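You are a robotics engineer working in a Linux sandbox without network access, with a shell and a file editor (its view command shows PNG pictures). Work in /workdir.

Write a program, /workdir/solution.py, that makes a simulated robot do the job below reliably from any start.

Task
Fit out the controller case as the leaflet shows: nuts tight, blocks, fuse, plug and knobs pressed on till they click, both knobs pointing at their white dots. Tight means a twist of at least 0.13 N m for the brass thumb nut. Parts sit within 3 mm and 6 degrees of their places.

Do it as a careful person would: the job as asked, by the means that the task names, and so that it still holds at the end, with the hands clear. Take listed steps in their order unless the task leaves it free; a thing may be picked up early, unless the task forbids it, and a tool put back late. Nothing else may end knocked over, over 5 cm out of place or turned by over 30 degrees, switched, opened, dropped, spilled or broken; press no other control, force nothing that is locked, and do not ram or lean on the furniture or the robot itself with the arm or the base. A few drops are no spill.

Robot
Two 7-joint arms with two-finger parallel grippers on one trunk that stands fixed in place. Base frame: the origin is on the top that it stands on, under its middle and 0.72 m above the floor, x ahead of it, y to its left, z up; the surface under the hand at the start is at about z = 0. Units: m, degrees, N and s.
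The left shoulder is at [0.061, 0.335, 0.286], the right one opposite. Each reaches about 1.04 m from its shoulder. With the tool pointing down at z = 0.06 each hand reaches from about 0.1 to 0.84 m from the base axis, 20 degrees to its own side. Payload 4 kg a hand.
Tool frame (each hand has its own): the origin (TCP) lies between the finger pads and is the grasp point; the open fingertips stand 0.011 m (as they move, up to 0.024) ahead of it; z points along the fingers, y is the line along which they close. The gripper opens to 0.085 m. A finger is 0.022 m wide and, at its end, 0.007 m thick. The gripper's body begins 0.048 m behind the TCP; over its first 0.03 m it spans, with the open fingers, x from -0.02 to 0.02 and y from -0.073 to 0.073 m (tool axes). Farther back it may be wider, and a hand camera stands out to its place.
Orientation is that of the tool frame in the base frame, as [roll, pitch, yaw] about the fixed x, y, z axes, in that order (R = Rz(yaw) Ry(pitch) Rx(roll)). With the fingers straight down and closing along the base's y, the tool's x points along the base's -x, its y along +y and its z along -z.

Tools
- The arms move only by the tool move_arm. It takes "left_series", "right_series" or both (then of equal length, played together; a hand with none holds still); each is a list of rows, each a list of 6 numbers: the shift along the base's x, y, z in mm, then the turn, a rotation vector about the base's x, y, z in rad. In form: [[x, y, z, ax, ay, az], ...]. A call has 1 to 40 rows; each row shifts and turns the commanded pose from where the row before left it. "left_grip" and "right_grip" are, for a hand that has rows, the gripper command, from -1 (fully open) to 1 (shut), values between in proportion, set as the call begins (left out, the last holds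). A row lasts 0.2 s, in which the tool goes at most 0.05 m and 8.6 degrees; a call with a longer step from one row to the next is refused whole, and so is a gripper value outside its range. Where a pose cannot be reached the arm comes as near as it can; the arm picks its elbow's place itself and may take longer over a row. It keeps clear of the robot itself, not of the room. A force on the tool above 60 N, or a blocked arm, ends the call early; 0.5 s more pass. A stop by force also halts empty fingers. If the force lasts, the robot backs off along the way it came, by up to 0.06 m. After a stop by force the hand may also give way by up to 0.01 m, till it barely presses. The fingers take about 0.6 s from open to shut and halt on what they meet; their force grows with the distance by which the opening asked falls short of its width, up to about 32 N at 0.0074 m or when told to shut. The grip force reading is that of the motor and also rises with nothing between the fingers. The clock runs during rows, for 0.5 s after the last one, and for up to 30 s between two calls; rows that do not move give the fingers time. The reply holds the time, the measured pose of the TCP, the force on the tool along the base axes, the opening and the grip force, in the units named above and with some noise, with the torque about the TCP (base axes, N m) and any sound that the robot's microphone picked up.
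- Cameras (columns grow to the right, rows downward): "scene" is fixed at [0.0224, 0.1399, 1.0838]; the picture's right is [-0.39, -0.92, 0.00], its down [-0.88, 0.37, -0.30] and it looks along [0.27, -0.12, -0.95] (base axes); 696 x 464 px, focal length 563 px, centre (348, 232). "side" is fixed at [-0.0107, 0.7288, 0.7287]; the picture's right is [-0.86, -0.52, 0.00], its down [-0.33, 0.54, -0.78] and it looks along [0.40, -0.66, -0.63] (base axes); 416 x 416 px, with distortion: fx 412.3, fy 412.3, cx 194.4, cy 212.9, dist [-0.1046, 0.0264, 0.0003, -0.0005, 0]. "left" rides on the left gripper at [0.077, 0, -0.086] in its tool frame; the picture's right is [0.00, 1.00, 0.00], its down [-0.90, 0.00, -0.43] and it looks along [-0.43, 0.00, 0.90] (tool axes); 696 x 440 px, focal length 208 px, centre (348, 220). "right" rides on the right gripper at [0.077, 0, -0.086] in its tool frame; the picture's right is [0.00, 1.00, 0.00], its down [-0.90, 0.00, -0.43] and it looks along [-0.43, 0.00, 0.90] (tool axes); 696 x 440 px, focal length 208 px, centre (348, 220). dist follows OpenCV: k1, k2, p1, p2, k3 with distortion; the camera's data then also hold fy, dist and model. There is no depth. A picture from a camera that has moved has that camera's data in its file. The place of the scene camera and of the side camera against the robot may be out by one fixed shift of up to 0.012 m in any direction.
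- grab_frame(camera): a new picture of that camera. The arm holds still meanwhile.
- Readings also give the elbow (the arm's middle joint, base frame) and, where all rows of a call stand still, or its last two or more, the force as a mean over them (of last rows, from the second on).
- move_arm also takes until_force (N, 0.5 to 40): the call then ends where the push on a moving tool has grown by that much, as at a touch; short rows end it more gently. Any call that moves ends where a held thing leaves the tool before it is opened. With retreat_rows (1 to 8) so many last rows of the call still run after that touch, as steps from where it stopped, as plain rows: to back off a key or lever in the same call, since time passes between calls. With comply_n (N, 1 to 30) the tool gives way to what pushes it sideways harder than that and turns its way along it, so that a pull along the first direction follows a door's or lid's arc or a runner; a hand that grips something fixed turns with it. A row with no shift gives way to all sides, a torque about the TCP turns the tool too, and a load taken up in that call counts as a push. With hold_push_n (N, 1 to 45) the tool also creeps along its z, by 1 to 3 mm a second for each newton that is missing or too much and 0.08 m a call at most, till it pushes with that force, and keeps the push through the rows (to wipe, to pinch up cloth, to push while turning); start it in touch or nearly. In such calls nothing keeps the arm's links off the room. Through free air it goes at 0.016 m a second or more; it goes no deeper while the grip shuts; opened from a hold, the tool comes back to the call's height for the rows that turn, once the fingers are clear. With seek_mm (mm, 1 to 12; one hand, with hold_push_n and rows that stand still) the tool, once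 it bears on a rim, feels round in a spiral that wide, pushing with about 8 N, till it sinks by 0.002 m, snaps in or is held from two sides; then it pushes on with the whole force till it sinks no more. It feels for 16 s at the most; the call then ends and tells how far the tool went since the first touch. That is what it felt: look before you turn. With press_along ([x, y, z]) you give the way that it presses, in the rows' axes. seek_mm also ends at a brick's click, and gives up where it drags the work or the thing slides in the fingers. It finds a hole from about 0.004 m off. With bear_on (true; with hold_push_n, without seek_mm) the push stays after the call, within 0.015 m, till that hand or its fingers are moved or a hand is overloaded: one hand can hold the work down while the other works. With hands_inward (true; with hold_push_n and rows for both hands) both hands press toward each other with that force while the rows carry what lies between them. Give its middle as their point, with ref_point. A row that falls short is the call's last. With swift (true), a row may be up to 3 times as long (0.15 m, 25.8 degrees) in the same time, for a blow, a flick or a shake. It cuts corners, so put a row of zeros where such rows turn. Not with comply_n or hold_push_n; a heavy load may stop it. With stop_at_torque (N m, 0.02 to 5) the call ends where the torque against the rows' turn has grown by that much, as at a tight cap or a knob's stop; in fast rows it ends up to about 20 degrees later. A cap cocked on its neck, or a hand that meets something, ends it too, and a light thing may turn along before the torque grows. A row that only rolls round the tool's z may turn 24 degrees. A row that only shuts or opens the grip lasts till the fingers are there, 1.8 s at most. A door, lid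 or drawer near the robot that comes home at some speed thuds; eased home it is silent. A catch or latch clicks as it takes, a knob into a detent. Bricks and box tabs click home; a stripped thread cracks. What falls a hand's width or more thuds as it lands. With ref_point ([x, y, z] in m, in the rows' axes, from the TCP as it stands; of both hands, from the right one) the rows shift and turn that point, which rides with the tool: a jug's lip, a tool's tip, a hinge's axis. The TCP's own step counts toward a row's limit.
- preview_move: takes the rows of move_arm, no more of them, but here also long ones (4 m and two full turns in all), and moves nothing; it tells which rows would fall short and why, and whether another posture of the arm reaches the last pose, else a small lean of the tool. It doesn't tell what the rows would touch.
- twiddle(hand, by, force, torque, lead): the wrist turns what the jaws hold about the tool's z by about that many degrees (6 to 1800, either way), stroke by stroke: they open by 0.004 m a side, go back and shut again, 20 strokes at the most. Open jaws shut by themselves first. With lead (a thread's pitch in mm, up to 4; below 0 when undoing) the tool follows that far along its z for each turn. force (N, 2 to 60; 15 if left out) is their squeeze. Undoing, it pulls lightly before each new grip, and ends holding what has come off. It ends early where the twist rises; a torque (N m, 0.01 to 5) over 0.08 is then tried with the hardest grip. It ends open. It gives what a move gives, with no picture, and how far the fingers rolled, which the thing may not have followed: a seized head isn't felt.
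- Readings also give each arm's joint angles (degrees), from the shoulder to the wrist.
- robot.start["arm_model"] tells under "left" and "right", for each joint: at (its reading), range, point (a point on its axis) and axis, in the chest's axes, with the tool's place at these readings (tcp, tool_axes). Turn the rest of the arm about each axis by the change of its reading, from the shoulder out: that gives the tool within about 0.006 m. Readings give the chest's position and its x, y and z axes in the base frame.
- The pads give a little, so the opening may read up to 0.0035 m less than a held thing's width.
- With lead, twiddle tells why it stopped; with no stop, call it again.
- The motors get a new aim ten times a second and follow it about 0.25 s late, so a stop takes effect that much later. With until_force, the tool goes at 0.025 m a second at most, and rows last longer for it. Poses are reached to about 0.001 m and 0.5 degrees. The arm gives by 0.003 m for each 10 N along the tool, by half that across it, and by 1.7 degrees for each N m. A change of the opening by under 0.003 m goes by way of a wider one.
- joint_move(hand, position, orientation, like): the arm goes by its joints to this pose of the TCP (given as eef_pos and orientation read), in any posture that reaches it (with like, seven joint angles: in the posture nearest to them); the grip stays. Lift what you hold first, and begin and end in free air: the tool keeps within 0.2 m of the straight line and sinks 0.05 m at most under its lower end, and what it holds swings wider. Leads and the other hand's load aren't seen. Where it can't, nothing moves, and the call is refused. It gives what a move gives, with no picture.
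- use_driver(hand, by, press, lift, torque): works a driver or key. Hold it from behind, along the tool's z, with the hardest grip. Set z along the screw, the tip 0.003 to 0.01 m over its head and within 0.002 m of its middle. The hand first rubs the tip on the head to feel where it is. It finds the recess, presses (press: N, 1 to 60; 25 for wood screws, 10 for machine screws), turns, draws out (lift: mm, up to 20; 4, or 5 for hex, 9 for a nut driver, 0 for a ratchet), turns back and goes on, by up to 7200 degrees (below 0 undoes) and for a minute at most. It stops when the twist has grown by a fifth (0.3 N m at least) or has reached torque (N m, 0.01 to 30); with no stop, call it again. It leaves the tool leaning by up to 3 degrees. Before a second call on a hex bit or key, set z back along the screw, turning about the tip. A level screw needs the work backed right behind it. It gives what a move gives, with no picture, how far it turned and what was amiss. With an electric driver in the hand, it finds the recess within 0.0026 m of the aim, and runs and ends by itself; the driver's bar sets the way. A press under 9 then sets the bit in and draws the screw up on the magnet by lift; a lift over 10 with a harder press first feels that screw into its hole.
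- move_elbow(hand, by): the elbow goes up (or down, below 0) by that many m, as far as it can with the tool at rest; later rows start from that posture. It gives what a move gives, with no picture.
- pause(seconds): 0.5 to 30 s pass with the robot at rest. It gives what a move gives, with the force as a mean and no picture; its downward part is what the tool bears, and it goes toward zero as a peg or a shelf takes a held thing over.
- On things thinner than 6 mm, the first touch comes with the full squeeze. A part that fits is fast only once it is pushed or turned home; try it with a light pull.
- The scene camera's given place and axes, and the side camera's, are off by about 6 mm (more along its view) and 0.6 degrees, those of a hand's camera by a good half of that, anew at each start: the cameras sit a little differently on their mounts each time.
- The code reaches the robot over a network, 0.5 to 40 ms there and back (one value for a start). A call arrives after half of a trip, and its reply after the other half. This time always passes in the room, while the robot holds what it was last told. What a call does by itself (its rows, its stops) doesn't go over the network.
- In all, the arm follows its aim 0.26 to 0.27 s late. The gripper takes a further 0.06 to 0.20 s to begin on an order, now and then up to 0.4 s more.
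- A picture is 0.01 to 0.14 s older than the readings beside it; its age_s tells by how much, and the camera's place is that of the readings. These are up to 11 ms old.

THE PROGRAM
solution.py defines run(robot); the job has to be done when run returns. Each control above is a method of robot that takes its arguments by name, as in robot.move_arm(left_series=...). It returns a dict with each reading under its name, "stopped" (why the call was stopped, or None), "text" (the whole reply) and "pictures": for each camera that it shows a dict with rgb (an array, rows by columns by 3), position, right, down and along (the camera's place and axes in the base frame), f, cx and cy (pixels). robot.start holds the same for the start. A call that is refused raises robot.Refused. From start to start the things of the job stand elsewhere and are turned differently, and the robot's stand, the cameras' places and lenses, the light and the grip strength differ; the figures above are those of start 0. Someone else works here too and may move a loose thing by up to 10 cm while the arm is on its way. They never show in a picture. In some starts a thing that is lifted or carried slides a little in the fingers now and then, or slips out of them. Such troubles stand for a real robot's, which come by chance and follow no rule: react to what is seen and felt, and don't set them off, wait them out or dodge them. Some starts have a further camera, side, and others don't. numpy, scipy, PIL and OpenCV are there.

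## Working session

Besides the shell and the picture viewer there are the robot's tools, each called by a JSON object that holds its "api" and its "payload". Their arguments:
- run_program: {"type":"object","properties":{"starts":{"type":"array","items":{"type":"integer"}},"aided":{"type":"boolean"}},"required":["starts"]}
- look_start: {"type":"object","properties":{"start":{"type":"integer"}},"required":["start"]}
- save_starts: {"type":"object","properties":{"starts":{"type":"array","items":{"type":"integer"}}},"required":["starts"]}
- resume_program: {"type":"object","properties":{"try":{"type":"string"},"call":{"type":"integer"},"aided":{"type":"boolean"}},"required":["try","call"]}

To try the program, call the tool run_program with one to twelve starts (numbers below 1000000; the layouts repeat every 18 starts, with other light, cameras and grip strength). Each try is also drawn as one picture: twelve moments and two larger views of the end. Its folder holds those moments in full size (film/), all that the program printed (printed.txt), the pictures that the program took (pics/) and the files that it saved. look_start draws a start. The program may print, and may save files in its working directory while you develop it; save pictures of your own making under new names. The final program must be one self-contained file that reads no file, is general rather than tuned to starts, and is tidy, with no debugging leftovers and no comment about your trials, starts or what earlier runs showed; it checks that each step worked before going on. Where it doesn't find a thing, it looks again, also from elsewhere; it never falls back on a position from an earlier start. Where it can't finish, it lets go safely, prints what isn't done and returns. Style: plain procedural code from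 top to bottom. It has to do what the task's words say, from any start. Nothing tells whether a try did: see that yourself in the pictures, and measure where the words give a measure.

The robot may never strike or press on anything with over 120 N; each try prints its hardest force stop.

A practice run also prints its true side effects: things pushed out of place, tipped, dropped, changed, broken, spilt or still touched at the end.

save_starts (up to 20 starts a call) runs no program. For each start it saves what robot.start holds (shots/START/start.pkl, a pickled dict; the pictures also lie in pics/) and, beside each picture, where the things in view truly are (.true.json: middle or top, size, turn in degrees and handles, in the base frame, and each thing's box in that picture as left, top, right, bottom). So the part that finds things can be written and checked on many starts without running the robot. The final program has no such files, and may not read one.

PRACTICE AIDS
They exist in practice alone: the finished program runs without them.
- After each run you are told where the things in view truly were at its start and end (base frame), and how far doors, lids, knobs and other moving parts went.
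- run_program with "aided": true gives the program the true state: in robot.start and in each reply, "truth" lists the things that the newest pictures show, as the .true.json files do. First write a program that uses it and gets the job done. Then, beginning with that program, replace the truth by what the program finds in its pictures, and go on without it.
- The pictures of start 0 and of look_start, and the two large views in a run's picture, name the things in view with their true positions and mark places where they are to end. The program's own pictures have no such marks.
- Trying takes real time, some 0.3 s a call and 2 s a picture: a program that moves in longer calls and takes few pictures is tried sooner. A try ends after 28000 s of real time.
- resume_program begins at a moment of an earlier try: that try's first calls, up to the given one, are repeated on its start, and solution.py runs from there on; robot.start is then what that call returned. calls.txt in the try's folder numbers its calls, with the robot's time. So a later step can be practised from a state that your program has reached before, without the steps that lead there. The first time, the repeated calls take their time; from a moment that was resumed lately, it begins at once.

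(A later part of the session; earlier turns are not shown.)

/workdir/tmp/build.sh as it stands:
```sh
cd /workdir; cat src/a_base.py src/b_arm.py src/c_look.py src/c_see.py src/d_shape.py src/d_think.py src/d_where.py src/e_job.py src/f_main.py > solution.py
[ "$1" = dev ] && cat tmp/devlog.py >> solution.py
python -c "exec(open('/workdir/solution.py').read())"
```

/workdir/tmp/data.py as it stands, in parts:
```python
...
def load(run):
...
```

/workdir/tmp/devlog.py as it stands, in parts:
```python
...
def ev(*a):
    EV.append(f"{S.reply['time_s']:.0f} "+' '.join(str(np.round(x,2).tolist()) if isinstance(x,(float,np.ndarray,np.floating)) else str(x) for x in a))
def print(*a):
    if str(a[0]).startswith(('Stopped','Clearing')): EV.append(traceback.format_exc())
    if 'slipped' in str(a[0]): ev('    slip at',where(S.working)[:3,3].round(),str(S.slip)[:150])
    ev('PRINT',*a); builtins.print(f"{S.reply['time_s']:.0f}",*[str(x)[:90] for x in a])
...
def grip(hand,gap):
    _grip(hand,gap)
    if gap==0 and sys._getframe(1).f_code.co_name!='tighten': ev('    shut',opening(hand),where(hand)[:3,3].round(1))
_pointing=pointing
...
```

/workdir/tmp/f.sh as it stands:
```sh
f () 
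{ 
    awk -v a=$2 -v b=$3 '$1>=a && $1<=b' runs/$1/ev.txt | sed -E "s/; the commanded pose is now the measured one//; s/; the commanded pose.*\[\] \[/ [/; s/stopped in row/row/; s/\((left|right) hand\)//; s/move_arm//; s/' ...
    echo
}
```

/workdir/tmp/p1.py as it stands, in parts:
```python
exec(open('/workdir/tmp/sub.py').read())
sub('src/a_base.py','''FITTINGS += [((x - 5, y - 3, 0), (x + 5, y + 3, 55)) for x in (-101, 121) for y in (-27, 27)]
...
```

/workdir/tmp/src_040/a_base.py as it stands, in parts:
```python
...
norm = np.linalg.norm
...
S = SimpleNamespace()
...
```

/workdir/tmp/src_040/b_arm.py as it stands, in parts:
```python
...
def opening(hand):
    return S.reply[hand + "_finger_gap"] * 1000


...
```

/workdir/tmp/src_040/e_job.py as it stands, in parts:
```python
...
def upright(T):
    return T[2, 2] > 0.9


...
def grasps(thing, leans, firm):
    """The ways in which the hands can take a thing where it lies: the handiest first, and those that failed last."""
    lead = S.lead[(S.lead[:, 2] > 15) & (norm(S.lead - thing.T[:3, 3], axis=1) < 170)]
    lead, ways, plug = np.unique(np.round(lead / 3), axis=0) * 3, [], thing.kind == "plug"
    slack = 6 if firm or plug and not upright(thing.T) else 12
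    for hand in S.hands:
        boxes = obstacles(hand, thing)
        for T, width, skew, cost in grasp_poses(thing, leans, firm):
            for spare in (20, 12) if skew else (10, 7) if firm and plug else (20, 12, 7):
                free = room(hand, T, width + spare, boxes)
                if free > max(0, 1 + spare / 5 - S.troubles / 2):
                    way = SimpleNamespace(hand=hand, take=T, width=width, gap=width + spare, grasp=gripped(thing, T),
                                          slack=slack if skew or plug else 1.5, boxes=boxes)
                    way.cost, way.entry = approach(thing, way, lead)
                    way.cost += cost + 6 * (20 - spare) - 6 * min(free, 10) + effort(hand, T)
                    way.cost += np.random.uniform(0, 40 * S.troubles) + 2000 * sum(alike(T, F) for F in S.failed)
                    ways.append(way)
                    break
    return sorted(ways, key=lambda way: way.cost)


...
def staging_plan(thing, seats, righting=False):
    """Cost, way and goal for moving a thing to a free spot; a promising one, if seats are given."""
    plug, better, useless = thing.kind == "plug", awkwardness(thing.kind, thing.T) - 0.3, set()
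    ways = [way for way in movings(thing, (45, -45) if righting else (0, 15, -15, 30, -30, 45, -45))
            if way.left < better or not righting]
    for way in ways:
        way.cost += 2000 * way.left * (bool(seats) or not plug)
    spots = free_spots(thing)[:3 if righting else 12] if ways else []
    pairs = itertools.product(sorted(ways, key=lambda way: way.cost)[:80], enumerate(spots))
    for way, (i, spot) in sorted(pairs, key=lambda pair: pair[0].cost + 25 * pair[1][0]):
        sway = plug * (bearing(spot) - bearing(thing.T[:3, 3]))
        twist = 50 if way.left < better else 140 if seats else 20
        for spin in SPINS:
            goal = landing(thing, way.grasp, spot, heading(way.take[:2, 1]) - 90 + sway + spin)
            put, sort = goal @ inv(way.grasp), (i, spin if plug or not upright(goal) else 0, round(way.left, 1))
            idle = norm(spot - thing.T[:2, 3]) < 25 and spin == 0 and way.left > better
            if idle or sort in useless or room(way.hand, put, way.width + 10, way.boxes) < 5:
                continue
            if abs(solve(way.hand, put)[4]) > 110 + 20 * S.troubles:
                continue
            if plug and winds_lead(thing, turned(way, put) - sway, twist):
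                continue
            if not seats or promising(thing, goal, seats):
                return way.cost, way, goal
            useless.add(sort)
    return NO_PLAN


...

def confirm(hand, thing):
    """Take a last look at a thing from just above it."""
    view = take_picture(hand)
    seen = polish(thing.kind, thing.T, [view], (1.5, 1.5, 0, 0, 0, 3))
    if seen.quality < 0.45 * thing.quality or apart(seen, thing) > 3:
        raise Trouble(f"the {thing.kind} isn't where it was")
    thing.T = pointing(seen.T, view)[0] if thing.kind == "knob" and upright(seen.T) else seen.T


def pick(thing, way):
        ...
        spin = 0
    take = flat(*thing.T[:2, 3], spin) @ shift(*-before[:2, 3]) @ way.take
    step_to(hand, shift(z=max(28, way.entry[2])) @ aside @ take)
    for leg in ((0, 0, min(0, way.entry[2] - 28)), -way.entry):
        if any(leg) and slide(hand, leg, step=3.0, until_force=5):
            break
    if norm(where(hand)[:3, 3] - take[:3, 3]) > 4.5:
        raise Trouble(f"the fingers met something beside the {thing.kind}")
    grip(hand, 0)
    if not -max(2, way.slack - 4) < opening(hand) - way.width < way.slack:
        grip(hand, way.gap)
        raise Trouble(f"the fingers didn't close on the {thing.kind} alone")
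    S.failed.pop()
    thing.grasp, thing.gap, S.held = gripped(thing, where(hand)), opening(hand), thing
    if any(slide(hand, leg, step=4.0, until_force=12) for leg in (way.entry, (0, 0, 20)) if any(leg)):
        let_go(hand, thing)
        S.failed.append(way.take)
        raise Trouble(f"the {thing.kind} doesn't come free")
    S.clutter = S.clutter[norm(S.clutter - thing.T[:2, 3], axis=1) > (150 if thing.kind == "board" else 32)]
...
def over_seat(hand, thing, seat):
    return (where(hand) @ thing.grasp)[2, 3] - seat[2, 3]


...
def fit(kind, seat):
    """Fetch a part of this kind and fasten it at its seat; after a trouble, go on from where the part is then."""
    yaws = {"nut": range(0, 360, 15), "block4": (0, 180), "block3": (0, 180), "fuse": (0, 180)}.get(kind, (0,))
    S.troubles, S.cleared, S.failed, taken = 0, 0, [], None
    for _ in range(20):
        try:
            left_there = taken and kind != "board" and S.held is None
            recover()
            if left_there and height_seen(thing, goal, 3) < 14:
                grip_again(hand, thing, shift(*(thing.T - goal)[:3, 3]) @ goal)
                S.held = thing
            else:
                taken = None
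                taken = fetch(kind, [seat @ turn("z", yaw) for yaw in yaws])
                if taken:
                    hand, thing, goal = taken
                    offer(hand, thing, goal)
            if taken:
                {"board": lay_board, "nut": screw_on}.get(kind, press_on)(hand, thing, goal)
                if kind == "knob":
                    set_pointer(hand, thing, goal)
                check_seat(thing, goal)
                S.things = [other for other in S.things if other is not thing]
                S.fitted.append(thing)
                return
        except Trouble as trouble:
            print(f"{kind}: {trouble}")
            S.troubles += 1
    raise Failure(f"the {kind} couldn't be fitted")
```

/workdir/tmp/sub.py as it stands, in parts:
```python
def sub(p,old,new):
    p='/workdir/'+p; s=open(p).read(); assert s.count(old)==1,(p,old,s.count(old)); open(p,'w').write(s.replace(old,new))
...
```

```bash
cd /workdir && export OMP_NUM_THREADS=1 OPENBLAS_NUM_THREADS=1 && python - <<'EOF'
exec(open('/workdir/tmp/sub.py').read())
sub('src/e_job.py','''    slack = 6 if firm or plug and not upright(thing.T) else 12
''','''    slack = 3.5 if firm else 6 if plug and not upright(thing.T) else 12
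''')
sub('src/e_job.py','''            idle = norm(spot - thing.T[:2, 3]) < 25 and spin == 0 and way.left > better
''','''            idle = norm(spot - thing.T[:2, 3]) < near and (spin == 0 or not seats) and way.left > better
''')
sub('src/e_job.py','''    pairs = itertools.product(sorted(ways, key=lambda way: way.cost)[:80], enumerate(spots))
''','''    near = 25 if seats else np.clip(40 * S.cleared - 15, 25, 105)
    pairs = itertools.product(sorted(ways, key=lambda way: way.cost)[:80], enumerate(spots))
''')
sub('src/e_job.py','''def confirm(hand, thing):''','''def close_on(hand, least, most):
    """Grip hard if the fingers find a width between these, and tell so; empty, they stop short of the lead."""
    grip(hand, 7)
    found = max(least, 10) < opening(hand) < most
    if found:
        grip(hand, 0)
    return found


def confirm(hand, thing):''')
sub('src/e_job.py','''    grip(hand, 0)
    if not -max(2, way.slack - 4) < opening(hand) - way.width < way.slack:
''','''    if not close_on(hand, way.width - max(2, way.slack - 4), way.width + way.slack):
''')
sub('src/e_job.py','''    grip(hand, 0)
    if abs(opening(hand) - thing.gap) > 4 or over_seat(hand, thing, T) > 5:
''','''    if over_seat(hand, thing, T) > 5 or not close_on(hand, thing.gap - 4, thing.gap + 4):
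''')
sub('src/e_job.py','for _ in range(20):\n        try:','for _ in range(30):\n        try:')
sub('tmp/devlog.py',"if gap==0 and sys._getframe(1).f_code.co_name!='tighten': ev('    shut',","if gap in(0,7) and sys._getframe(1).f_code.co_name!='tighten': ev('    shut' if gap==0 else '    close',")
EOF
sh tmp/build.sh dev && grep -h "wall\|MB" runs/039_start*/printed.txt | head -3; python - <<'EOF'
# which starts were used
import glob,re
print(sorted({int(re.search(r'start(\d+)',r).group(1)) for r in glob.glob('/workdir/runs/*start*')}))
EOF
```

```text
wall 1373 MB 383
wall 1408 MB 383
wall 1908 MB 366
[0, 1, 2, 3, 4, 5, 6, 7, 8, 9, 10, 11, 12, 13, 14, 15, 16, 17, 18, 19, 20, 21, 22, 23, 24, 25, 26, 27, 28, 29, 30, 31, 33, 34, 35, 36, 37, 39, 43, 45, 46, 49, 51, 53, 54, 55, 61, 62, 64, 67, 68, 71, 73, 74, 76, 77, 81, 83, 87, 88, 90, 91, 93, 94, 96, 97, 102, 103]
```

{"api": "run_program", "payload": {"starts": [109,112,115,116,117,118,119,123,125], "aided": true}}

```text
start 109: the program ran to its end; ended at 1132 s after 705 calls; force stops 0; side effects: none; picture: runs/041_start109/film.png
truly, at the start (base frame, m): circuit board middle [0.689, -0.728, 0.018], turned -62.0 degrees; brass thumb nut middle [0.518, -0.362, 0.008], turned 97.0 degrees; brass thumb nut middle [0.565, -0.203, 0.008], turned 137.0 degrees; brass thumb nut middle [0.576, -0.134, 0.008], turned -148.0 degrees; four-way terminal block middle [0.477, -0.402, 0.011], turned -63.0 degrees; three-way terminal block middle [0.464, -0.313, 0.011], turned -94.0 degrees; four-way terminal block middle [0.658, -0.276, 0.011], turned -60.0 degrees; pointer knob middle [0.711, -0.222, 0.01], turned -172.0 degrees; pointer knob middle [0.58, -0.06, 0.01], turned -47.0 degrees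; cube fuse middle [0.941, -0.615, 0.011], turned -125.0 degrees; switch plug middle [0.663, -0.211, 0.009], turned -17.0 degrees; folded orange t-shirt middle [0.319, -0.038, 0.029], turned -44.0 degrees; orange switch lead middle [0.607, -0.344, 0.045]; folded orange t-shirt middle [0.321, -0.031, 0.009], turned -46.0 degrees
truly, at the end (base frame, m): circuit board middle [0.704, -0.414, 0.049], turned -45.0 degrees; brass thumb nut middle [0.643, -0.41, 0.041], turned 53.0 degrees; brass thumb nut middle [0.707, -0.474, 0.041], turned 90.0 degrees; brass thumb nut middle [0.675, -0.442, 0.041], turned 167.0 degrees; four-way terminal block middle [0.683, -0.508, 0.044], turned -45.0 degrees; three-way terminal block middle [0.647, -0.471, 0.044], turned -45.0 degrees; four-way terminal block middle [0.61, -0.434, 0.044], turned -46.0 degrees; pointer knob middle [0.79, -0.398, 0.051], turned -44.0 degrees; pointer knob middle [0.755, -0.434, 0.051], turned -44.0 degrees; cube fuse middle [0.755, -0.363, 0.045], turned -44.0 degrees; switch plug middle [0.717, -0.333, 0.043], turned -45.0 degrees; orange switch lead middle [0.612, -0.378, 0.071]; folded orange t-shirt middle [0.319, -0.038, 0.029], turned -44.0 degrees; folded orange t-shirt middle [0.321, -0.031, 0.009], turned -46.0 degrees
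truly, parts that move: second ball valve lever turns from 90 (shut) to 0 (open) degrees: -0 at the start, -0 to -0 on the way, -0 at the end
943 knob: the knob slipped out of the fingers
1128 The case is fitted out.
wall 1462 MB 332

start 112: the program ran to its end; ended at 1176 s after 739 calls; force stops 0; side effects: none; picture: runs/041_start112/film.png
truly, at the start (base frame, m): circuit board middle [0.381, -0.238, 0.018], turned 161.0 degrees; brass thumb nut middle [0.289, 0.21, 0.008], turned -54.0 degrees; brass thumb nut middle [0.305, 0.351, 0.008], turned -38.0 degrees; brass thumb nut middle [0.28, 0.303, 0.008], turned 165.0 degrees; four-way terminal block middle [0.184, 0.31, 0.011], turned -136.0 degrees; three-way terminal block middle [0.364, 0.233, 0.011], turned 12.0 degrees; four-way terminal block middle [0.525, 0.191, 0.011], turned -110.0 degrees; pointer knob middle [0.6, 0.282, 0.01], turned -129.0 degrees; pointer knob middle [0.518, 0.248, 0.01], turned 111.0 degrees; cube fuse middle [0.154, -0.143, 0.011], turned 147.0 degrees; switch plug middle [0.462, 0.15, 0.009], turned 100.0 degrees; orange switch lead middle [0.381, 0.128, 0.046]; folded orange t-shirt middle [0.399, 0.548, 0.029], turned -89.0 degrees; folded orange t-shirt middle [0.406, 0.551, 0.009], turned -91.0 degrees; controller leaflet middle [0.679, 0.01, 0.133], turned -90.0 degrees
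truly, at the end (base frame, m): circuit board middle [0.405, 0.01, 0.049], turned -90.0 degrees; brass thumb nut middle [0.365, -0.035, 0.041], turned -105.0 degrees; brass thumb nut middle [0.365, 0.01, 0.041], turned -27.0 degrees; brass thumb nut middle [0.365, 0.055, 0.041], turned 147.0 degrees; four-way terminal block middle [0.325, -0.042, 0.044], turned -90.0 degrees; three-way terminal block middle [0.324, 0.01, 0.044], turned -89.0 degrees; four-way terminal block middle [0.324, 0.062, 0.044], turned -90.0 degrees; pointer knob middle [0.428, -0.04, 0.051], turned -89.0 degrees; pointer knob middle [0.478, -0.04, 0.051], turned -91.0 degrees; cube fuse middle [0.477, 0.01, 0.044], turned -89.0 degrees; switch plug middle [0.471, 0.059, 0.043], turned -91.0 degrees; folded orange t-shirt middle [0.399, 0.548, 0.029], turned -89.0 degrees; folded orange t-shirt middle [0.406, 0.551, 0.009], turned -91.0 degrees
1070 plug: the fingers didn't close on the plug alone
1098 plug: the fingers didn't close on the plug alone
1172 The case is fitted out.
wall 1531 MB 377

start 115: the program ran to its end; ended at 1268 s after 799 calls; force stops 0; side effects: none; picture: runs/041_start115/film.png
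truly, at the start (base frame, m): circuit board middle [0.226, -0.376, 0.018], turned -11.0 degrees; brass thumb nut middle [0.311, 0.347, 0.008], turned -123.0 degrees; brass thumb nut middle [0.35, 0.303, 0.008], turned 74.0 degrees; brass thumb nut middle [0.344, 0.189, 0.008], turned -148.0 degrees; four-way terminal block middle [0.249, 0.152, 0.011], turned 8.0 degrees; three-way terminal block middle [0.268, 0.232, 0.011], turned -46.0 degrees; four-way terminal block middle [0.429, 0.138, 0.011], turned 139.0 degrees; pointer knob middle [0.547, 0.226, 0.01], turned 26.0 degrees; pointer knob middle [0.608, 0.247, 0.01], turned -159.0 degrees; cube fuse middle [0.44, -0.251, 0.011], turned 132.0 degrees; switch plug middle [0.456, 0.183, 0.007], turned 9.0 degrees; orange switch lead middle [0.354, 0.149, 0.042]; controller leaflet middle [0.677, -0.008, 0.133], turned -88.0 degrees; folded orange t-shirt middle [0.399, 0.548, 0.029], turned -89.0 degrees; folded orange t-shirt middle [0.406, 0.551, 0.009], turned -91.0 degrees
truly, at the end (base frame, m): circuit board middle [0.405, 0.01, 0.049], turned -90.0 degrees; brass thumb nut middle [0.365, 0.055, 0.041], turned -153.0 degrees; brass thumb nut middle [0.365, 0.01, 0.041], turned 134.0 degrees; brass thumb nut middle [0.365, -0.035, 0.041], turned 176.0 degrees; four-way terminal block middle [0.325, -0.042, 0.044], turned -90.0 degrees; three-way terminal block middle [0.324, 0.01, 0.044], turned -90.0 degrees; four-way terminal block middle [0.324, 0.062, 0.044], turned 90.0 degrees; pointer knob middle [0.478, -0.04, 0.051], turned -89.0 degrees; pointer knob middle [0.428, -0.04, 0.051], turned -88.0 degrees; cube fuse middle [0.477, 0.011, 0.044], turned 91.0 degrees; switch plug middle [0.471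, 0.058, 0.042], turned -89.0 degrees; folded orange t-shirt middle [0.399, 0.548, 0.029], turned -89.0 degrees; folded orange t-shirt middle [0.406, 0.551, 0.009], turned -91.0 degrees
1205 plug: the plug didn't click home
1262 The case is fitted out.
wall 1664 MB 382

start 116: the program ran to its end; ended at 1451 s after 933 calls; force stops 0; side effects: none; picture: runs/041_start116/film.png
truly, at the start (base frame, m): circuit board middle [0.291, -0.234, 0.018], turned -141.0 degrees; brass thumb nut middle [0.076, 0.187, 0.008], turned 179.0 degrees; brass thumb nut middle [0.388, 0.255, 0.008], turned -34.0 degrees; brass thumb nut middle [0.422, 0.184, 0.008], turned 94.0 degrees; four-way terminal block middle [0.079, 0.105, 0.011], turned 135.0 degrees; three-way terminal block middle [0.343, 0.212, 0.011], turned -105.0 degrees; four-way terminal block middle [0.297, 0.22, 0.011], turned -174.0 degrees; pointer knob middle [0.356, 0.144, 0.01], turned 175.0 degrees; pointer knob middle [0.452, 0.308, 0.01], turned -159.0 degrees; cube fuse middle [0.149, -0.403, 0.011], turned 177.0 degrees; switch plug middle [0.016, 0.111, 0.012], turned -159.0 degrees; controller leaflet middle [0.575, -0.006, 0.133], turned -92.0 degrees; folded orange t-shirt middle [0.298, 0.548, 0.029], turned -89.0 degrees; folded orange t-shirt middle [0.305, 0.551, 0.009], turned -91.0 degrees; orange switch lead middle [0.12, 0.122, 0.043]
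truly, at the end (base frame, m): circuit board middle [0.305, 0.01, 0.049], turned -90.0 degrees; brass thumb nut middle [0.265, 0.055, 0.041], turned 108.0 degrees; brass thumb nut middle [0.265, -0.035, 0.041], turned -113.0 degrees; brass thumb nut middle [0.265, 0.01, 0.041], turned 153.0 degrees; four-way terminal block middle [0.225, 0.062, 0.044], turned 90.0 degrees; three-way terminal block middle [0.224, 0.01, 0.044], turned -90.0 degrees; four-way terminal block middle [0.224, -0.042, 0.044], turned 90.0 degrees; pointer knob middle [0.377, -0.04, 0.051], turned -89.0 degrees; pointer knob middle [0.327, -0.04, 0.051], turned -90.0 degrees; cube fuse middle [0.377, 0.01, 0.045], turned -90.0 degrees; switch plug middle [0.371, 0.058, 0.043], turned -89.0 degrees; folded orange t-shirt middle [0.298, 0.548, 0.029], turned -89.0 degrees; folded orange t-shirt middle [0.305, 0.551, 0.009], turned -91.0 degrees
1326 plug: the fingers didn't close on the plug alone
1444 The case is fitted out.
wall 1943 MB 360

start 117: the program ran to its end; ended at 1290 s after 839 calls; force stops 0; side effects: none; picture: runs/041_start117/film.png
truly, at the start (base frame, m): circuit board middle [0.395, -0.533, 0.018], turned -65.0 degrees; brass thumb nut middle [0.255, -0.109, 0.008], turned 158.0 degrees; brass thumb nut middle [0.216, -0.038, 0.008], turned -136.0 degrees; brass thumb nut middle [0.361, 0.021, 0.008], turned 71.0 degrees; four-way terminal block middle [0.113, -0.234, 0.011], turned 34.0 degrees; three-way terminal block middle [0.248, -0.178, 0.011], turned 118.0 degrees; four-way terminal block middle [0.412, -0.088, 0.011], turned 5.0 degrees; pointer knob middle [0.503, -0.118, 0.01], turned -53.0 degrees; pointer knob middle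 [0.566, -0.034, 0.01], turned -126.0 degrees; cube fuse middle [0.219, -0.373, 0.011], turned -160.0 degrees; switch plug middle [0.484, -0.179, 0.009], turned -92.0 degrees; orange switch lead middle [0.354, -0.187, 0.029]; controller leaflet middle [0.664, -0.336, 0.133], turned -93.0 degrees; folded orange t-shirt middle [0.399, 0.248, 0.029], turned -89.0 degrees; folded orange t-shirt middle [0.406, 0.251, 0.009], turned -91.0 degrees
truly, at the end (base frame, m): circuit board middle [0.405, -0.29, 0.049], turned -90.0 degrees; brass thumb nut middle [0.365, -0.335, 0.041], turned 142.0 degrees; brass thumb nut middle [0.365, -0.245, 0.041], turned 146.0 degrees; brass thumb nut middle [0.365, -0.29, 0.041], turned 162.0 degrees; four-way terminal block middle [0.325, -0.238, 0.044], turned 90.0 degrees; three-way terminal block middle [0.324, -0.29, 0.044], turned 90.0 degrees; four-way terminal block middle [0.324, -0.342, 0.044], turned -90.0 degrees; pointer knob middle [0.427, -0.34, 0.051], turned -90.0 degrees; pointer knob middle [0.477, -0.34, 0.051], turned -90.0 degrees; cube fuse middle [0.478, -0.29, 0.046], turned -90.0 degrees; switch plug middle [0.472, -0.242, 0.042], turned -89.0 degrees; folded orange t-shirt middle [0.399, 0.248, 0.029], turned -89.0 degrees; folded orange t-shirt middle [0.406, 0.251, 0.009], turned -91.0 degrees
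326 nut: the nut slipped out of the fingers
1284 The case is fitted out.
wall 1661 MB 379

start 118: the program ran to its end; ended at 1147 s after 709 calls; force stops 0; side effects: none; picture: runs/041_start118/film.png
truly, at the start (base frame, m): circuit board middle [0.337, -0.292, 0.018], turned 55.0 degrees; brass thumb nut middle [0.118, 0.279, 0.008], turned 115.0 degrees; brass thumb nut middle [0.338, 0.197, 0.008], turned 112.0 degrees; brass thumb nut middle [0.243, 0.308, 0.008], turned -161.0 degrees; four-way terminal block middle [0.146, 0.131, 0.011], turned -135.0 degrees; three-way terminal block middle [0.287, 0.137, 0.011], turned -81.0 degrees; four-way terminal block middle [0.376, 0.21, 0.011], turned -96.0 degrees; pointer knob middle [0.452, 0.271, 0.01], turned -121.0 degrees; pointer knob middle [0.366, 0.329, 0.01], turned 42.0 degrees; cube fuse middle [0.028, -0.203, 0.011], turned -138.0 degrees; switch plug middle [0.43, 0.152, 0.009], turned -115.0 degrees; controller leaflet middle [0.592, -0.025, 0.133], turned -92.0 degrees; orange switch lead middle [0.304, 0.137, 0.034]; folded orange t-shirt middle [0.349, 0.548, 0.029], turned -89.0 degrees; folded orange t-shirt middle [0.356, 0.551, 0.009], turned -91.0 degrees
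truly, at the end (base frame, m): circuit board middle [0.355, 0.01, 0.049], turned -90.0 degrees; brass thumb nut middle [0.315, 0.01, 0.041], turned 156.0 degrees; brass thumb nut middle [0.315, -0.035, 0.041], turned 80.0 degrees; brass thumb nut middle [0.315, 0.055, 0.041], turned -74.0 degrees; four-way terminal block middle [0.273, 0.062, 0.044], turned -90.0 degrees; three-way terminal block middle [0.274, 0.01, 0.044], turned -90.0 degrees; four-way terminal block middle [0.274, -0.042, 0.044], turned -90.0 degrees; pointer knob middle [0.427, -0.04, 0.051], turned -89.0 degrees; pointer knob middle [0.377, -0.04, 0.051], turned -89.0 degrees; cube fuse middle [0.427, 0.01, 0.045], turned -90.0 degrees; switch plug middle [0.42, 0.058, 0.042], turned -90.0 degrees; folded orange t-shirt middle [0.349, 0.548, 0.029], turned -89.0 degrees; folded orange t-shirt middle [0.356, 0.551, 0.009], turned -91.0 degrees
truly, parts that move: second ball valve lever turns from 90 (shut) to 0 (open) degrees: -0 at the start, -0 to -0 on the way, -0 at the end; ball valve lever turns from 90 (shut) to 0 (open) degrees: -0 at the start, -0 to -0 on the way, -0 at the end
177 nut: no free way for the right arm
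1143 The case is fitted out.
wall 1444 MB 381

start 119: the program ran to its end; ended at 1362 s after 896 calls; force stops 0; side effects: none; picture: runs/041_start119/film.png
truly, at the start (base frame, m): circuit board middle [0.249, -0.246, 0.018], turned 159.0 degrees; brass thumb nut middle [0.037, 0.257, 0.008], turned -84.0 degrees; brass thumb nut middle [0.325, 0.33, 0.008], turned -62.0 degrees; brass thumb nut middle [0.368, 0.247, 0.008], turned 21.0 degrees; four-way terminal block middle [0.193, 0.264, 0.011], turned 21.0 degrees; three-way terminal block middle [0.204, 0.213, 0.011], turned -4.0 degrees; four-way terminal block middle [0.251, 0.25, 0.011], turned -73.0 degrees; pointer knob middle [0.305, 0.238, 0.01], turned -21.0 degrees; pointer knob middle [0.415, 0.146, 0.01], turned -2.0 degrees; cube fuse middle [0.105, -0.162, 0.011], turned 38.0 degrees; switch plug middle [0.361, 0.145, 0.009], turned 150.0 degrees; folded orange t-shirt middle [0.299, 0.548, 0.029], turned -89.0 degrees; controller leaflet middle [0.562, 0.039, 0.133], turned -88.0 degrees; folded orange t-shirt middle [0.306, 0.551, 0.009], turned -91.0 degrees; orange switch lead middle [0.268, 0.134, 0.038]
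truly, at the end (base frame, m): circuit board middle [0.305, 0.01, 0.049], turned -90.0 degrees; brass thumb nut middle [0.265, 0.055, 0.041], turned -49.0 degrees; brass thumb nut middle [0.265, -0.035, 0.041], turned 15.0 degrees; brass thumb nut middle [0.265, 0.01, 0.041], turned 18.0 degrees; four-way terminal block middle [0.225, 0.062, 0.044], turned 90.0 degrees; three-way terminal block middle [0.224, 0.01, 0.044], turned -90.0 degrees; four-way terminal block middle [0.224, -0.042, 0.044], turned -90.0 degrees; pointer knob middle [0.377, -0.04, 0.051], turned -90.0 degrees; pointer knob middle [0.327, -0.04, 0.051], turned -90.0 degrees; cube fuse middle [0.377, 0.01, 0.046], turned 89.0 degrees; switch plug middle [0.372, 0.058, 0.042], turned -92.0 degrees; folded orange t-shirt middle [0.299, 0.548, 0.029], turned -89.0 degrees; folded orange t-shirt middle [0.306, 0.551, 0.009], turned -91.0 degrees
120 board: the board slipped out of the fingers
1358 The case is fitted out.
wall 1790 MB 353

start 123: the program ran to its end; ended at 1515 s after 1010 calls; force stops 0; side effects: none; picture: runs/041_start123/film.png
truly, at the start (base frame, m): circuit board middle [0.108, -0.574, 0.018], turned 167.0 degrees; brass thumb nut middle [0.147, -0.05, 0.008], turned 66.0 degrees; brass thumb nut middle [0.366, 0.024, 0.008], turned 104.0 degrees; brass thumb nut middle [0.392, -0.02, 0.008], turned 65.0 degrees; four-way terminal block middle [0.218, -0.033, 0.011], turned -1.0 degrees; three-way terminal block middle [0.312, -0.023, 0.011], turned -89.0 degrees; four-way terminal block middle [0.237, -0.126, 0.011], turned -173.0 degrees; pointer knob middle [0.371, -0.11, 0.01], turned -177.0 degrees; pointer knob middle [0.465,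 0.088, 0.01], turned -60.0 degrees; cube fuse middle [0.335, -0.548, 0.011], turned 42.0 degrees; switch plug middle [0.443, -0.063, 0.009], turned -18.0 degrees; controller leaflet middle [0.619, -0.231, 0.133], turned -91.0 degrees; orange switch lead middle [0.324, -0.123, 0.038]
truly, at the end (base frame, m): circuit board middle [0.355, -0.24, 0.049], turned -90.0 degrees; brass thumb nut middle [0.315, -0.195, 0.041], turned -5.0 degrees; brass thumb nut middle [0.315, -0.285, 0.041], turned 34.0 degrees; brass thumb nut middle [0.315, -0.24, 0.041], turned 80.0 degrees; four-way terminal block middle [0.274, -0.292, 0.044], turned -90.0 degrees; three-way terminal block middle [0.274, -0.24, 0.044], turned -90.0 degrees; four-way terminal block middle [0.274, -0.188, 0.044], turned -90.0 degrees; pointer knob middle [0.377, -0.29, 0.051], turned -88.0 degrees; pointer knob middle [0.427, -0.29, 0.051], turned -87.0 degrees; cube fuse middle [0.427, -0.24, 0.044], turned 90.0 degrees; switch plug middle [0.421, -0.192, 0.042], turned -90.0 degrees; folded orange t-shirt middle [0.349, 0.298, 0.029], turned -89.0 degrees; folded orange t-shirt middle [0.356, 0.301, 0.009], turned -91.0 degrees
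truly, parts that move: second ball valve lever turns from 90 (shut) to 0 (open) degrees: -0 at the start, -0 to -0 on the way, -0 at the end; ball valve lever turns from 90 (shut) to 0 (open) degrees: -0 at the start, -0 to -0 on the way, -0 at the end
1066 fuse: the fuse slipped out of the fingers
1510 The case is fitted out.
wall 1987 MB 380

start 125: the program ran to its end; ended at 1247 s after 823 calls; force stops 0; side effects: none; picture: runs/041_start125/film.png
truly, at the start (base frame, m): circuit board middle [0.195, -0.571, 0.018], turned -130.0 degrees; brass thumb nut middle [0.222, 0.069, 0.008], turned 41.0 degrees; brass thumb nut middle [0.341, 0.089, 0.008], turned 29.0 degrees; brass thumb nut middle [0.489, 0.029, 0.008], turned -14.0 degrees; four-way terminal block middle [0.165, -0.097, 0.011], turned -88.0 degrees; three-way terminal block middle [0.408, 0.004, 0.011], turned -77.0 degrees; four-way terminal block middle [0.338, 0.018, 0.011], turned -114.0 degrees; pointer knob middle [0.475, -0.107, 0.01], turned 74.0 degrees; pointer knob middle [0.43, -0.056, 0.01], turned 146.0 degrees; cube fuse middle [0.249, -0.397, 0.011], turned -121.0 degrees; switch plug middle [0.439, -0.095, 0.009], turned -84.0 degrees; controller leaflet middle [0.61, -0.243, 0.133], turned -90.0 degrees; orange switch lead middle [0.309, -0.128, 0.03]
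truly, at the end (base frame, m): circuit board middle [0.355, -0.24, 0.049], turned -90.0 degrees; brass thumb nut middle [0.315, -0.285, 0.041], turned -36.0 degrees; brass thumb nut middle [0.315, -0.195, 0.041], turned -60.0 degrees; brass thumb nut middle [0.315, -0.24, 0.041], turned -60.0 degrees; four-way terminal block middle [0.274, -0.188, 0.044], turned -90.0 degrees; three-way terminal block middle [0.274, -0.24, 0.044], turned -90.0 degrees; four-way terminal block middle [0.274, -0.292, 0.044], turned 90.0 degrees; pointer knob middle [0.377, -0.289, 0.051], turned -89.0 degrees; pointer knob middle [0.427, -0.289, 0.051], turned -91.0 degrees; cube fuse middle [0.427, -0.239, 0.044], turned -90.0 degrees; switch plug middle [0.421, -0.191, 0.042], turned -90.0 degrees; folded orange t-shirt middle [0.348, 0.298, 0.029], turned -89.0 degrees; folded orange t-shirt middle [0.356, 0.301, 0.009], turned -91.0 degrees
637 nut: the nut has shifted in the fingers
673 nut: the nut slipped out of the fingers
1243 The case is fitted out.
wall 1666 MB 379
```

```bash
cd /workdir && cp -r src tmp/src_041 && for r in runs/041_start*; do echo $r $(grep " twist " $r/ev.txt | awk '{print $3}' | tr '\n' ' '); done; source tmp/f.sh; f 041_start112 1030 1172 | cut -c1-190; echo; f 041_start115 1150 1262 | cut -c1-190; echo; f 041_start118 150 200 | cut -c1-190
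```

```text
runs/041_start109 0.2 0.22 0.2
runs/041_start112 0.22 0.22 0.21
runs/041_start115 0.23 0.26 0.22
runs/041_start116 0.15 0.18 0.16 0.17 0.16 0.15 0.16 0.19
runs/041_start117 0.21 0.21 0.17 0.16 0.18
runs/041_start118 0.22 0.21 0.21
runs/041_start119 0.17 0.15 0.17 0.15 0.18 0.15 0.16 0.18
runs/041_start123 0.17 0.18 0.17 0.17 0.18 0.17 0.19
runs/041_start125 0.13 0.16 0.16 0.16 0.2 0.19
1032 close 13.0 [464.3, 139.9, 32.9]
1032 shut 13.0 [464.3, 139.9, 32.9]
1041 {until_force: 3} -> row 8 : the force on the tool changed [] [437.5, 187.8, 32.9] F [0.0, 0.0, 0.3] gap 13.0
1054 inspect plug [433.0, 197.0, 9.0] #105+3 -> plug[433, 197, 9] y-153 t0 q1.39 (err [0.1, -0.1, 0.0] 0 tilt 0) | others: []
1054 pick plug left lean 0 cost 474 w21 g31 across 117 [-4.0, 0.0, 22.0] e [0.0, 0.0, 0.0]
1065 confirm #108 left lean 0 plug[433, 197, 9] y-153 t0 q1.44 (err [-0.1, -0.3, 0.0] -0 tilt 0) moved [-0.2, -0.2, 0.0] 
1069 close 29.4 [429.4, 195.3, 31.2]
1070 PRINT plug: the fingers didnt close on the plug alone
1080 inspect plug [433.0, 197.0, 9.0] #109+3 -> plug[439, 190, 9] y-151 t0 q1.33 (err [-0.4, 0.2, 0.0] 1 tilt 0) | others: []
1080 pick plug left lean 15 cost 655 w21 g31 across 119 [-1.4, 0.0, 25.3] e [-9.0, -5.0, 39.0]
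1091 confirm #112 left lean 15 plug[439, 190, 9] y-148 t0 q1.36 (err [-0.0, 0.3, 0.0] 4 tilt 0) moved [0.4, 0.1, 0.0] 
1097 close 18.5 [431.3, 186.3, 32.7]
1098 PRINT plug: the fingers didnt close on the plug alone
1110 inspect plug [439.0, 190.0, 9.0] #113+3 -> plug[429, 201, 9] y-167 t0 q1.10 (err [-0.0, -0.5, 0.0] -0 tilt 0) | others: []
1110 pick plug right lean 15 cost 663 w21 g31 across -77 [6.3, 0.0, 23.2] e [10.0, 2.0, 39.0]
1128 confirm #116 right lean 15 plug[429, 201, 9] y-169 t0 q1.02 (err [-0.1, 0.1, 0.0] -2 tilt 0) moved [-0.0, 0.5, 0.0] 
1133 close 21.1 [429.2, 200.8, 33.7]
1134 shut 21.1 [429.1, 200.8, 33.7]
1139 REFUSED [50.0, 72.0, 2.0, 14.0, -11.0, 106.0, -41.0] [49.0, 37.0, 0.0, 88.0, 16.0, 46.0, 121.0]
1151 check_hold #117 right lean 15 plug[474, 58, 69] y0 t4 q0.83 (err [1.3, -0.3, 0.2] 2 tilt 6) moved [-3.6, 0.0, 0.5] pitch -4.2 believed err [-2.2, -0.2, 3.5] 2 tilt 6
1154 {until_force: 12} -> row 7 : the force on the tool changed [] [471.4, 58.6, 73.8] F [0.5, 0.5, 1.1] gap 21.1
1162 {hold_push_n: 16, seek_mm: 3, press_along: [0, 0, -1]} -> row 2 : it sank and bears again, or i [heard: snap] [467.7, 58.5, 67.0] F [0.6, 0.1, 0.4] gap 21.1
1172 height_seen #119 0.23 plug[471, 58, 45] y0 t0 q1.20 (err [-0.4, -1.0, 1.6] 1 tilt 3) off [-0.6, -0.0, 1.8]
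1172 PRINT The case is fitted out.


1151 {until_force: 3} -> row 6 : the force on the tool changed [] [406.3, 252.2, 31.5] F [0.8, -0.7, 0.7] gap 22.1
1165 inspect plug [394.0, 269.0, 17.0] #120+3 -> plug[396, 270, 9] y135 t0 q1.20 (err [-0.2, -0.1, 0.0] 1 tilt 0) | others: []
1165 pick plug left lean 0 cost 490 w21 g31 across 45 [-4.0, 0.0, 22.0] e [-25.0, 25.0, 4.0]
1175 confirm #123 left lean 0 plug[396, 270, 9] y137 t0 q1.42 (err [0.2, -0.3, 0.0] 3 tilt 0) moved [0.4, -0.2, 0.0] 
1182 close 21.9 [393.4, 271.5, 31.2]
1183 shut 21.9 [393.5, 271.5, 31.2]
1197 check_hold #124 left lean 0 plug[471, 58, 65] y0 t4 q0.64 (err [8.1, 0.4, -4.1] -10 tilt 1) moved [-0.2, -0.0, 3.6] pitch -4.1 believed err [8.5, 0.3, -3.2] -10 tilt
1200 {until_force: 12} -> row 8 : the force on the tool changed [] [474.8, 58.1, 71.3] F [-0.2, -0.2, 1.3] gap 21.6
1205 {hold_push_n: 16, seek_mm: 3} -> row 2 : it sank and bears again, or is [] [471.5, 59.5, 64.3] F [-0.5, -0.3, 1.0] gap 21.1
1205 PRINT plug: the plug didnt click home
1213 {until_force: 3} -> row 8 : the force on the tool changed [] [397.2, 270.3, 30.7] F [0.2, -0.6, 0.5] gap 21.1
1226 inspect plug [394.0, 270.0, 6.0] #125+3 -> plug[382, 268, 9] y25 t0 q1.15 (err [0.4, -0.3, 0.0] -0 tilt 0) | others: []
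1226 pick plug left lean 0 cost 74 w21 g31 across -65 [-4.0, 0.0, 22.0] e [0.0, 0.0, 0.0]
1236 confirm #128 left lean 0 plug[382, 268, 9] y24 t0 q1.29 (err [0.0, -0.1, 0.0] -1 tilt 0) moved [-0.3, 0.2, 0.0] 
1241 close 21.2 [385.7, 269.8, 31.0]
1242 shut 21.2 [385.7, 269.8, 31.0]
1249 check_hold #129 left lean 0 plug[470, 59, 68] y0 t0 q1.11 (err [-1.0, -0.3, -0.7] -1 tilt 1) moved [-1.4, 0.0, 0.9] pitch 0.1 believed err [0.3, -0.4, 0.1] -1 tilt 1
1252 {until_force: 12} -> None [heard: snap] [475.5, 58.5, 64.1] F [-2.4, 2.5, 11.6] gap 21.2
1262 height_seen #131 0.55 plug[472, 58, 46] y-0 t0 q1.01 (err [0.6, 0.3, 3.5] -1 tilt 0) off [0.3, -0.3, 2.7]
1262 PRINT The case is fitted out.


157 inspect nut [117.0, 280.0, 9.0] #26+3 -> nut[118, 279, 8] y-5 t0 q1.52 (err [-0.0, -0.4, -0.5] 0 tilt 0) | others: []
157 plan inf
157 staging nut (132, right, 45, [245.0, 190.0, 8.0], 1.0, 40)
157 pick nut right lean 45 cost 132 w18 g38 across -120 [7.5, 0.0, 22.5] e [0.0, 0.0, 0.0]
169 confirm #29 right lean 45 nut[118, 278, 8] y-8 t0 q1.12 (err [-0.0, -0.7, -0.5] 0 tilt 0) moved [0.0, -0.4, 0.0] 
173 close 17.7 [127.7, 272.1, 29.0]
174 shut 17.7 [127.7, 272.1, 29.0]
177 PRINT nut: no free way for the right arm
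184 {until_force: 3} -> row 8 : the force on the tool changed [] [256.3, 193.4, 28.9] F [0.9, -0.5, 0.7] gap 17.7
200 inspect nut [245.0, 190.0, 7.0] #30+3 -> nut[244, 190, 8] y6 t0 q1.36 (err [0.3, 0.1, -0.5] 0 tilt 0) | others: [block3[287, 137, 10] y-171 t0 q0.92 (err [0.2, -0.4, 
200 pick nut right lean 0 cost 3 w18 g38 across 45 [0.0, 0.0, 20.5] e [0.0, 0.0, 0.0]
```

View /workdir/runs/041_start116/film.png

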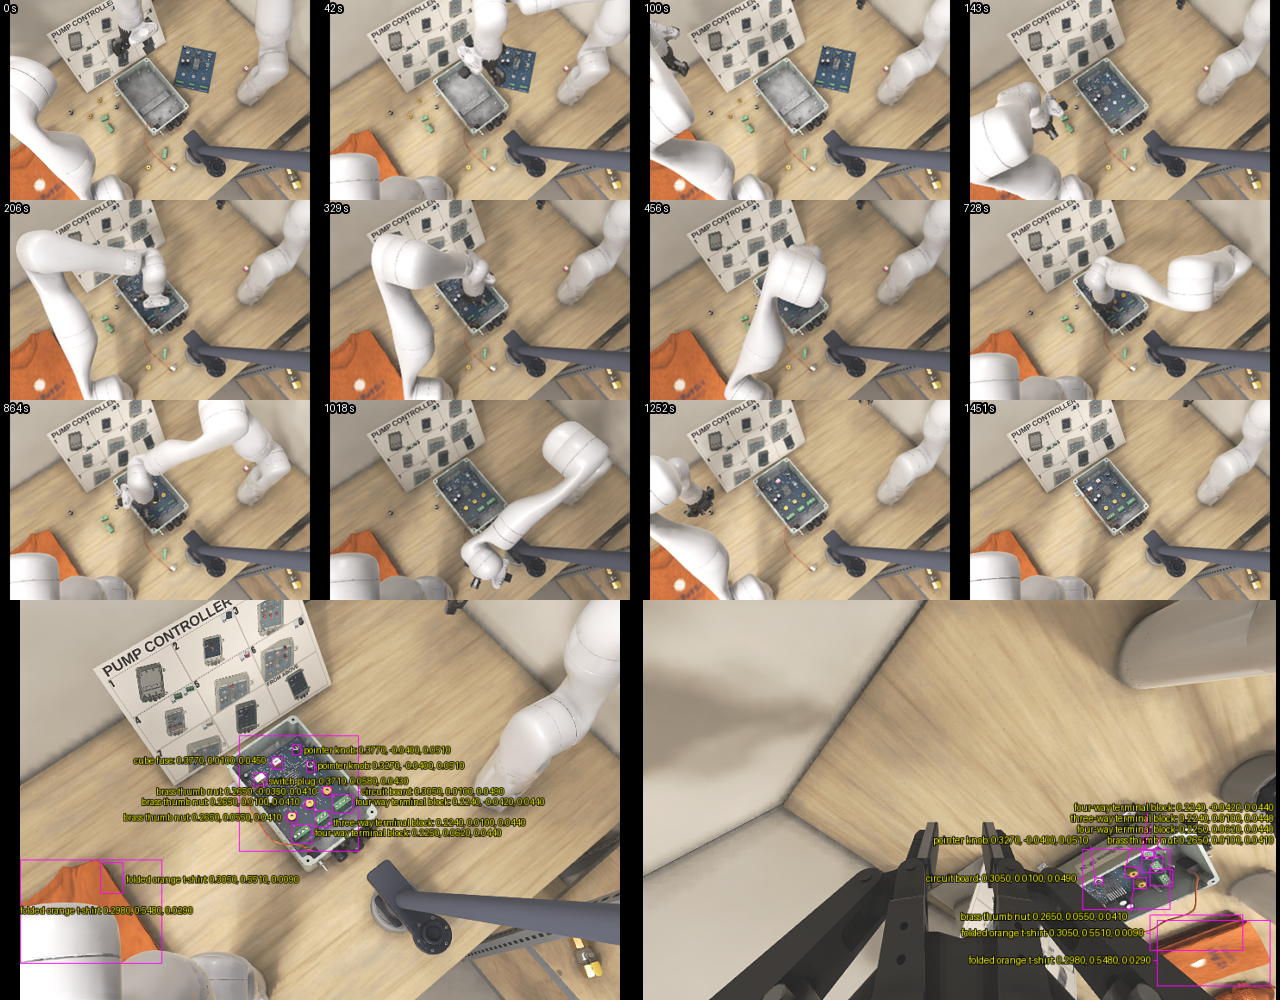

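```bash
cd /workdir; ls runs/041_start116; sed -n 150,156p runs/041_start116/calls.txt | cut -c1-300; grep -h " twist " runs/041_start1{16,19,25}/ev.txt | cut -c1-100 | head -12
```

```text
calls.txt
ev.txt
film
film.png
log.pkl
pics
pics.pkl
printed.txt
solution.py
150 256.3 s move_arm
151 257.0 s move_arm
152 258.0 s move_arm
153 262.1 s move_arm
154 263.3 s move_arm
155 267.5 s move_arm
156 268.2 s move_arm
311 twist 0.15 23.8 [28.0, 40.0, -42.0, 117.0, 43.0, 39.0, 53.0]
349 twist 0.18 23.8 [28.0, 40.0, -43.0, 117.0, 43.0, 40.0, 53.0]
531 twist 0.16 23.6 [37.0, 40.0, -34.0, 110.0, 33.0, 40.0, 56.0]
569 twist 0.17 24.0 [37.0, 40.0, -34.0, 110.0, 33.0, 40.0, 57.0]
606 twist 0.16 23.7 [37.0, 40.0, -34.0, 110.0, 34.0, 40.0, 56.0]
801 twist 0.15 23.6 [77.0, 38.0, 22.0, 108.0, -22.0, 39.0, -30.0]
839 twist 0.16 23.8 [77.0, 38.0, 22.0, 107.0, -22.0, 40.0, -30.0]
878 twist 0.19 24.1 [77.0, 38.0, 22.0, 107.0, -22.0, 40.0, -30.0]
345 twist 0.17 25.4 [26.0, 41.0, -45.0, 117.0, 45.0, 41.0, 53.0]
381 twist 0.15 25.1 [26.0, 41.0, -45.0, 117.0, 45.0, 41.0, 52.0]
417 twist 0.17 26.0 [26.0, 41.0, -46.0, 117.0, 45.0, 41.0, 53.0]
610 twist 0.15 26.0 [80.0, 33.0, 34.0, 123.0, -33.0, 33.0, -61.0]
```

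```bash
cd /workdir && python - <<'EOF'
import pickle,numpy as np
for r in ('041_start116','041_start119','041_start125'):
    L=pickle.load(open(f'runs/{r}/log.pkl','rb'))
    t=np.array([e['read'][e['cam']+'_torque'] for e in L[1:] if e.get('held') is None])
    print(r,t.mean(0).round(3),t.std(0).round(3),len(t))
EOF
ls runs | head -40 | tr '\n' ' '; ls tmp | tr '\n' ' '
```

```text
041_start116 [-0.001  0.003  0.002] [0.018 0.02  0.019] 107
041_start119 [-0.002 -0.001 -0.003] [0.02  0.021 0.02 ] 97
041_start125 [-0.001 -0.    -0.   ] [0.022 0.019 0.018] 98
002_start0 003_start0 004_start0 005_start0 006_start0 007_start0 008_start0 009_start0 010_start0 011_start0 012_start1 012_start15 012_start7 012_start8 013_start10 013_start11 013_start12 013_start13 013_start14 013_start18 013_start2 013_start3 013_start4 013_start5 013_start6 013_start9 014_start0 015_start0 015_start1 015_start10 015_start11 015_start12 015_start13 015_start14 015_start15 015_start4 015_start7 015_start8 015_start9 016_start0 D.pkl a.png aided.py b.png board0.npy build.sh build_aided.sh cal.pkl cal_020_start16.pkl cal_020_start17.pkl cal_020_start2.pkl cal_020_start3.pkl cal_020_start5.pkl cal_020_start6.pkl cal_020_start7.pkl cal_020_start8.pkl cal_027_start0.pkl cal_027_start1.pkl cal_027_start10.pkl cal_027_start14.pkl cal_027_start5.pkl cal_027_start7.pkl cal_029_start0.pkl cal_029_start10.pkl cal_029_start13.pkl cal_029_start14.pkl cal_029_start15.pkl cal_029_start7.pkl cal_033_start20.pkl cal_033_start21.pkl cal_033_start22.pkl cal_033_start23.pkl cal_033_start24.pkl cal_033_start29.pkl cal_033_start30.pkl cal_034_start19.pkl cal_034_start25.pkl cal_034_start28.pkl cal_034_start31.pkl cal_034_start33.pkl cal_034_start34.pkl cal_034_start35.pkl cal_034_start45.pkl cal_036_start37.pkl cal_036_start49.pkl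 cal_037_start55.pkl cal_038_start76.pkl cal_039_start90.pkl cal_039_start97.pkl cal_040_start20.pkl cal_040_start22.pkl cal_040_start25.pkl cal_040_start26.pkl cal_040_start27.pkl case0.npy caseviews.pkl col.pkl collect.py d_right0.npy data.py dev.py devlog.py e1.py e2.py e3.py e4.py env.py exp_plug.py f.sh fake.py few.pkl groups.py holdres.pkl holds.pkl k1.py k10.py k11.py k2.py k3.py k4.py k5.py k6.py k7.py k8.py k9.py knobs.pkl log.pkl mkresume.py mv.py o1.txt o2.txt p1.py p1.txt p2.txt rec.pkl scenes0.png scenes1.png scenes2.png show.py src_027 src_029 src_033 src_034 src_036 src_037 src_038 src_039 src_040 src_041 sub.py t1.py t10.py t11.py t12.py t13.py t2.py t2s.py t3.py t4.py t5.py t6.py t7.py t8.py t9.py t_cal.py t_cal15.py t_cal2.py t_cal3.py t_case.py t_col.py t_drop.py t_ends.py t_hint.py t_hold.py t_ik.py t_knob.py t_leads.py t_leads2.py t_leads3.py t_plan.py t_plug.py t_refind.py t_snag.py t_tex.py truth.py v1.py v2.py v3.py v4.py x1.py x2.py x3.py x3.txt x4.py x5.py x6.py x7.py 
```

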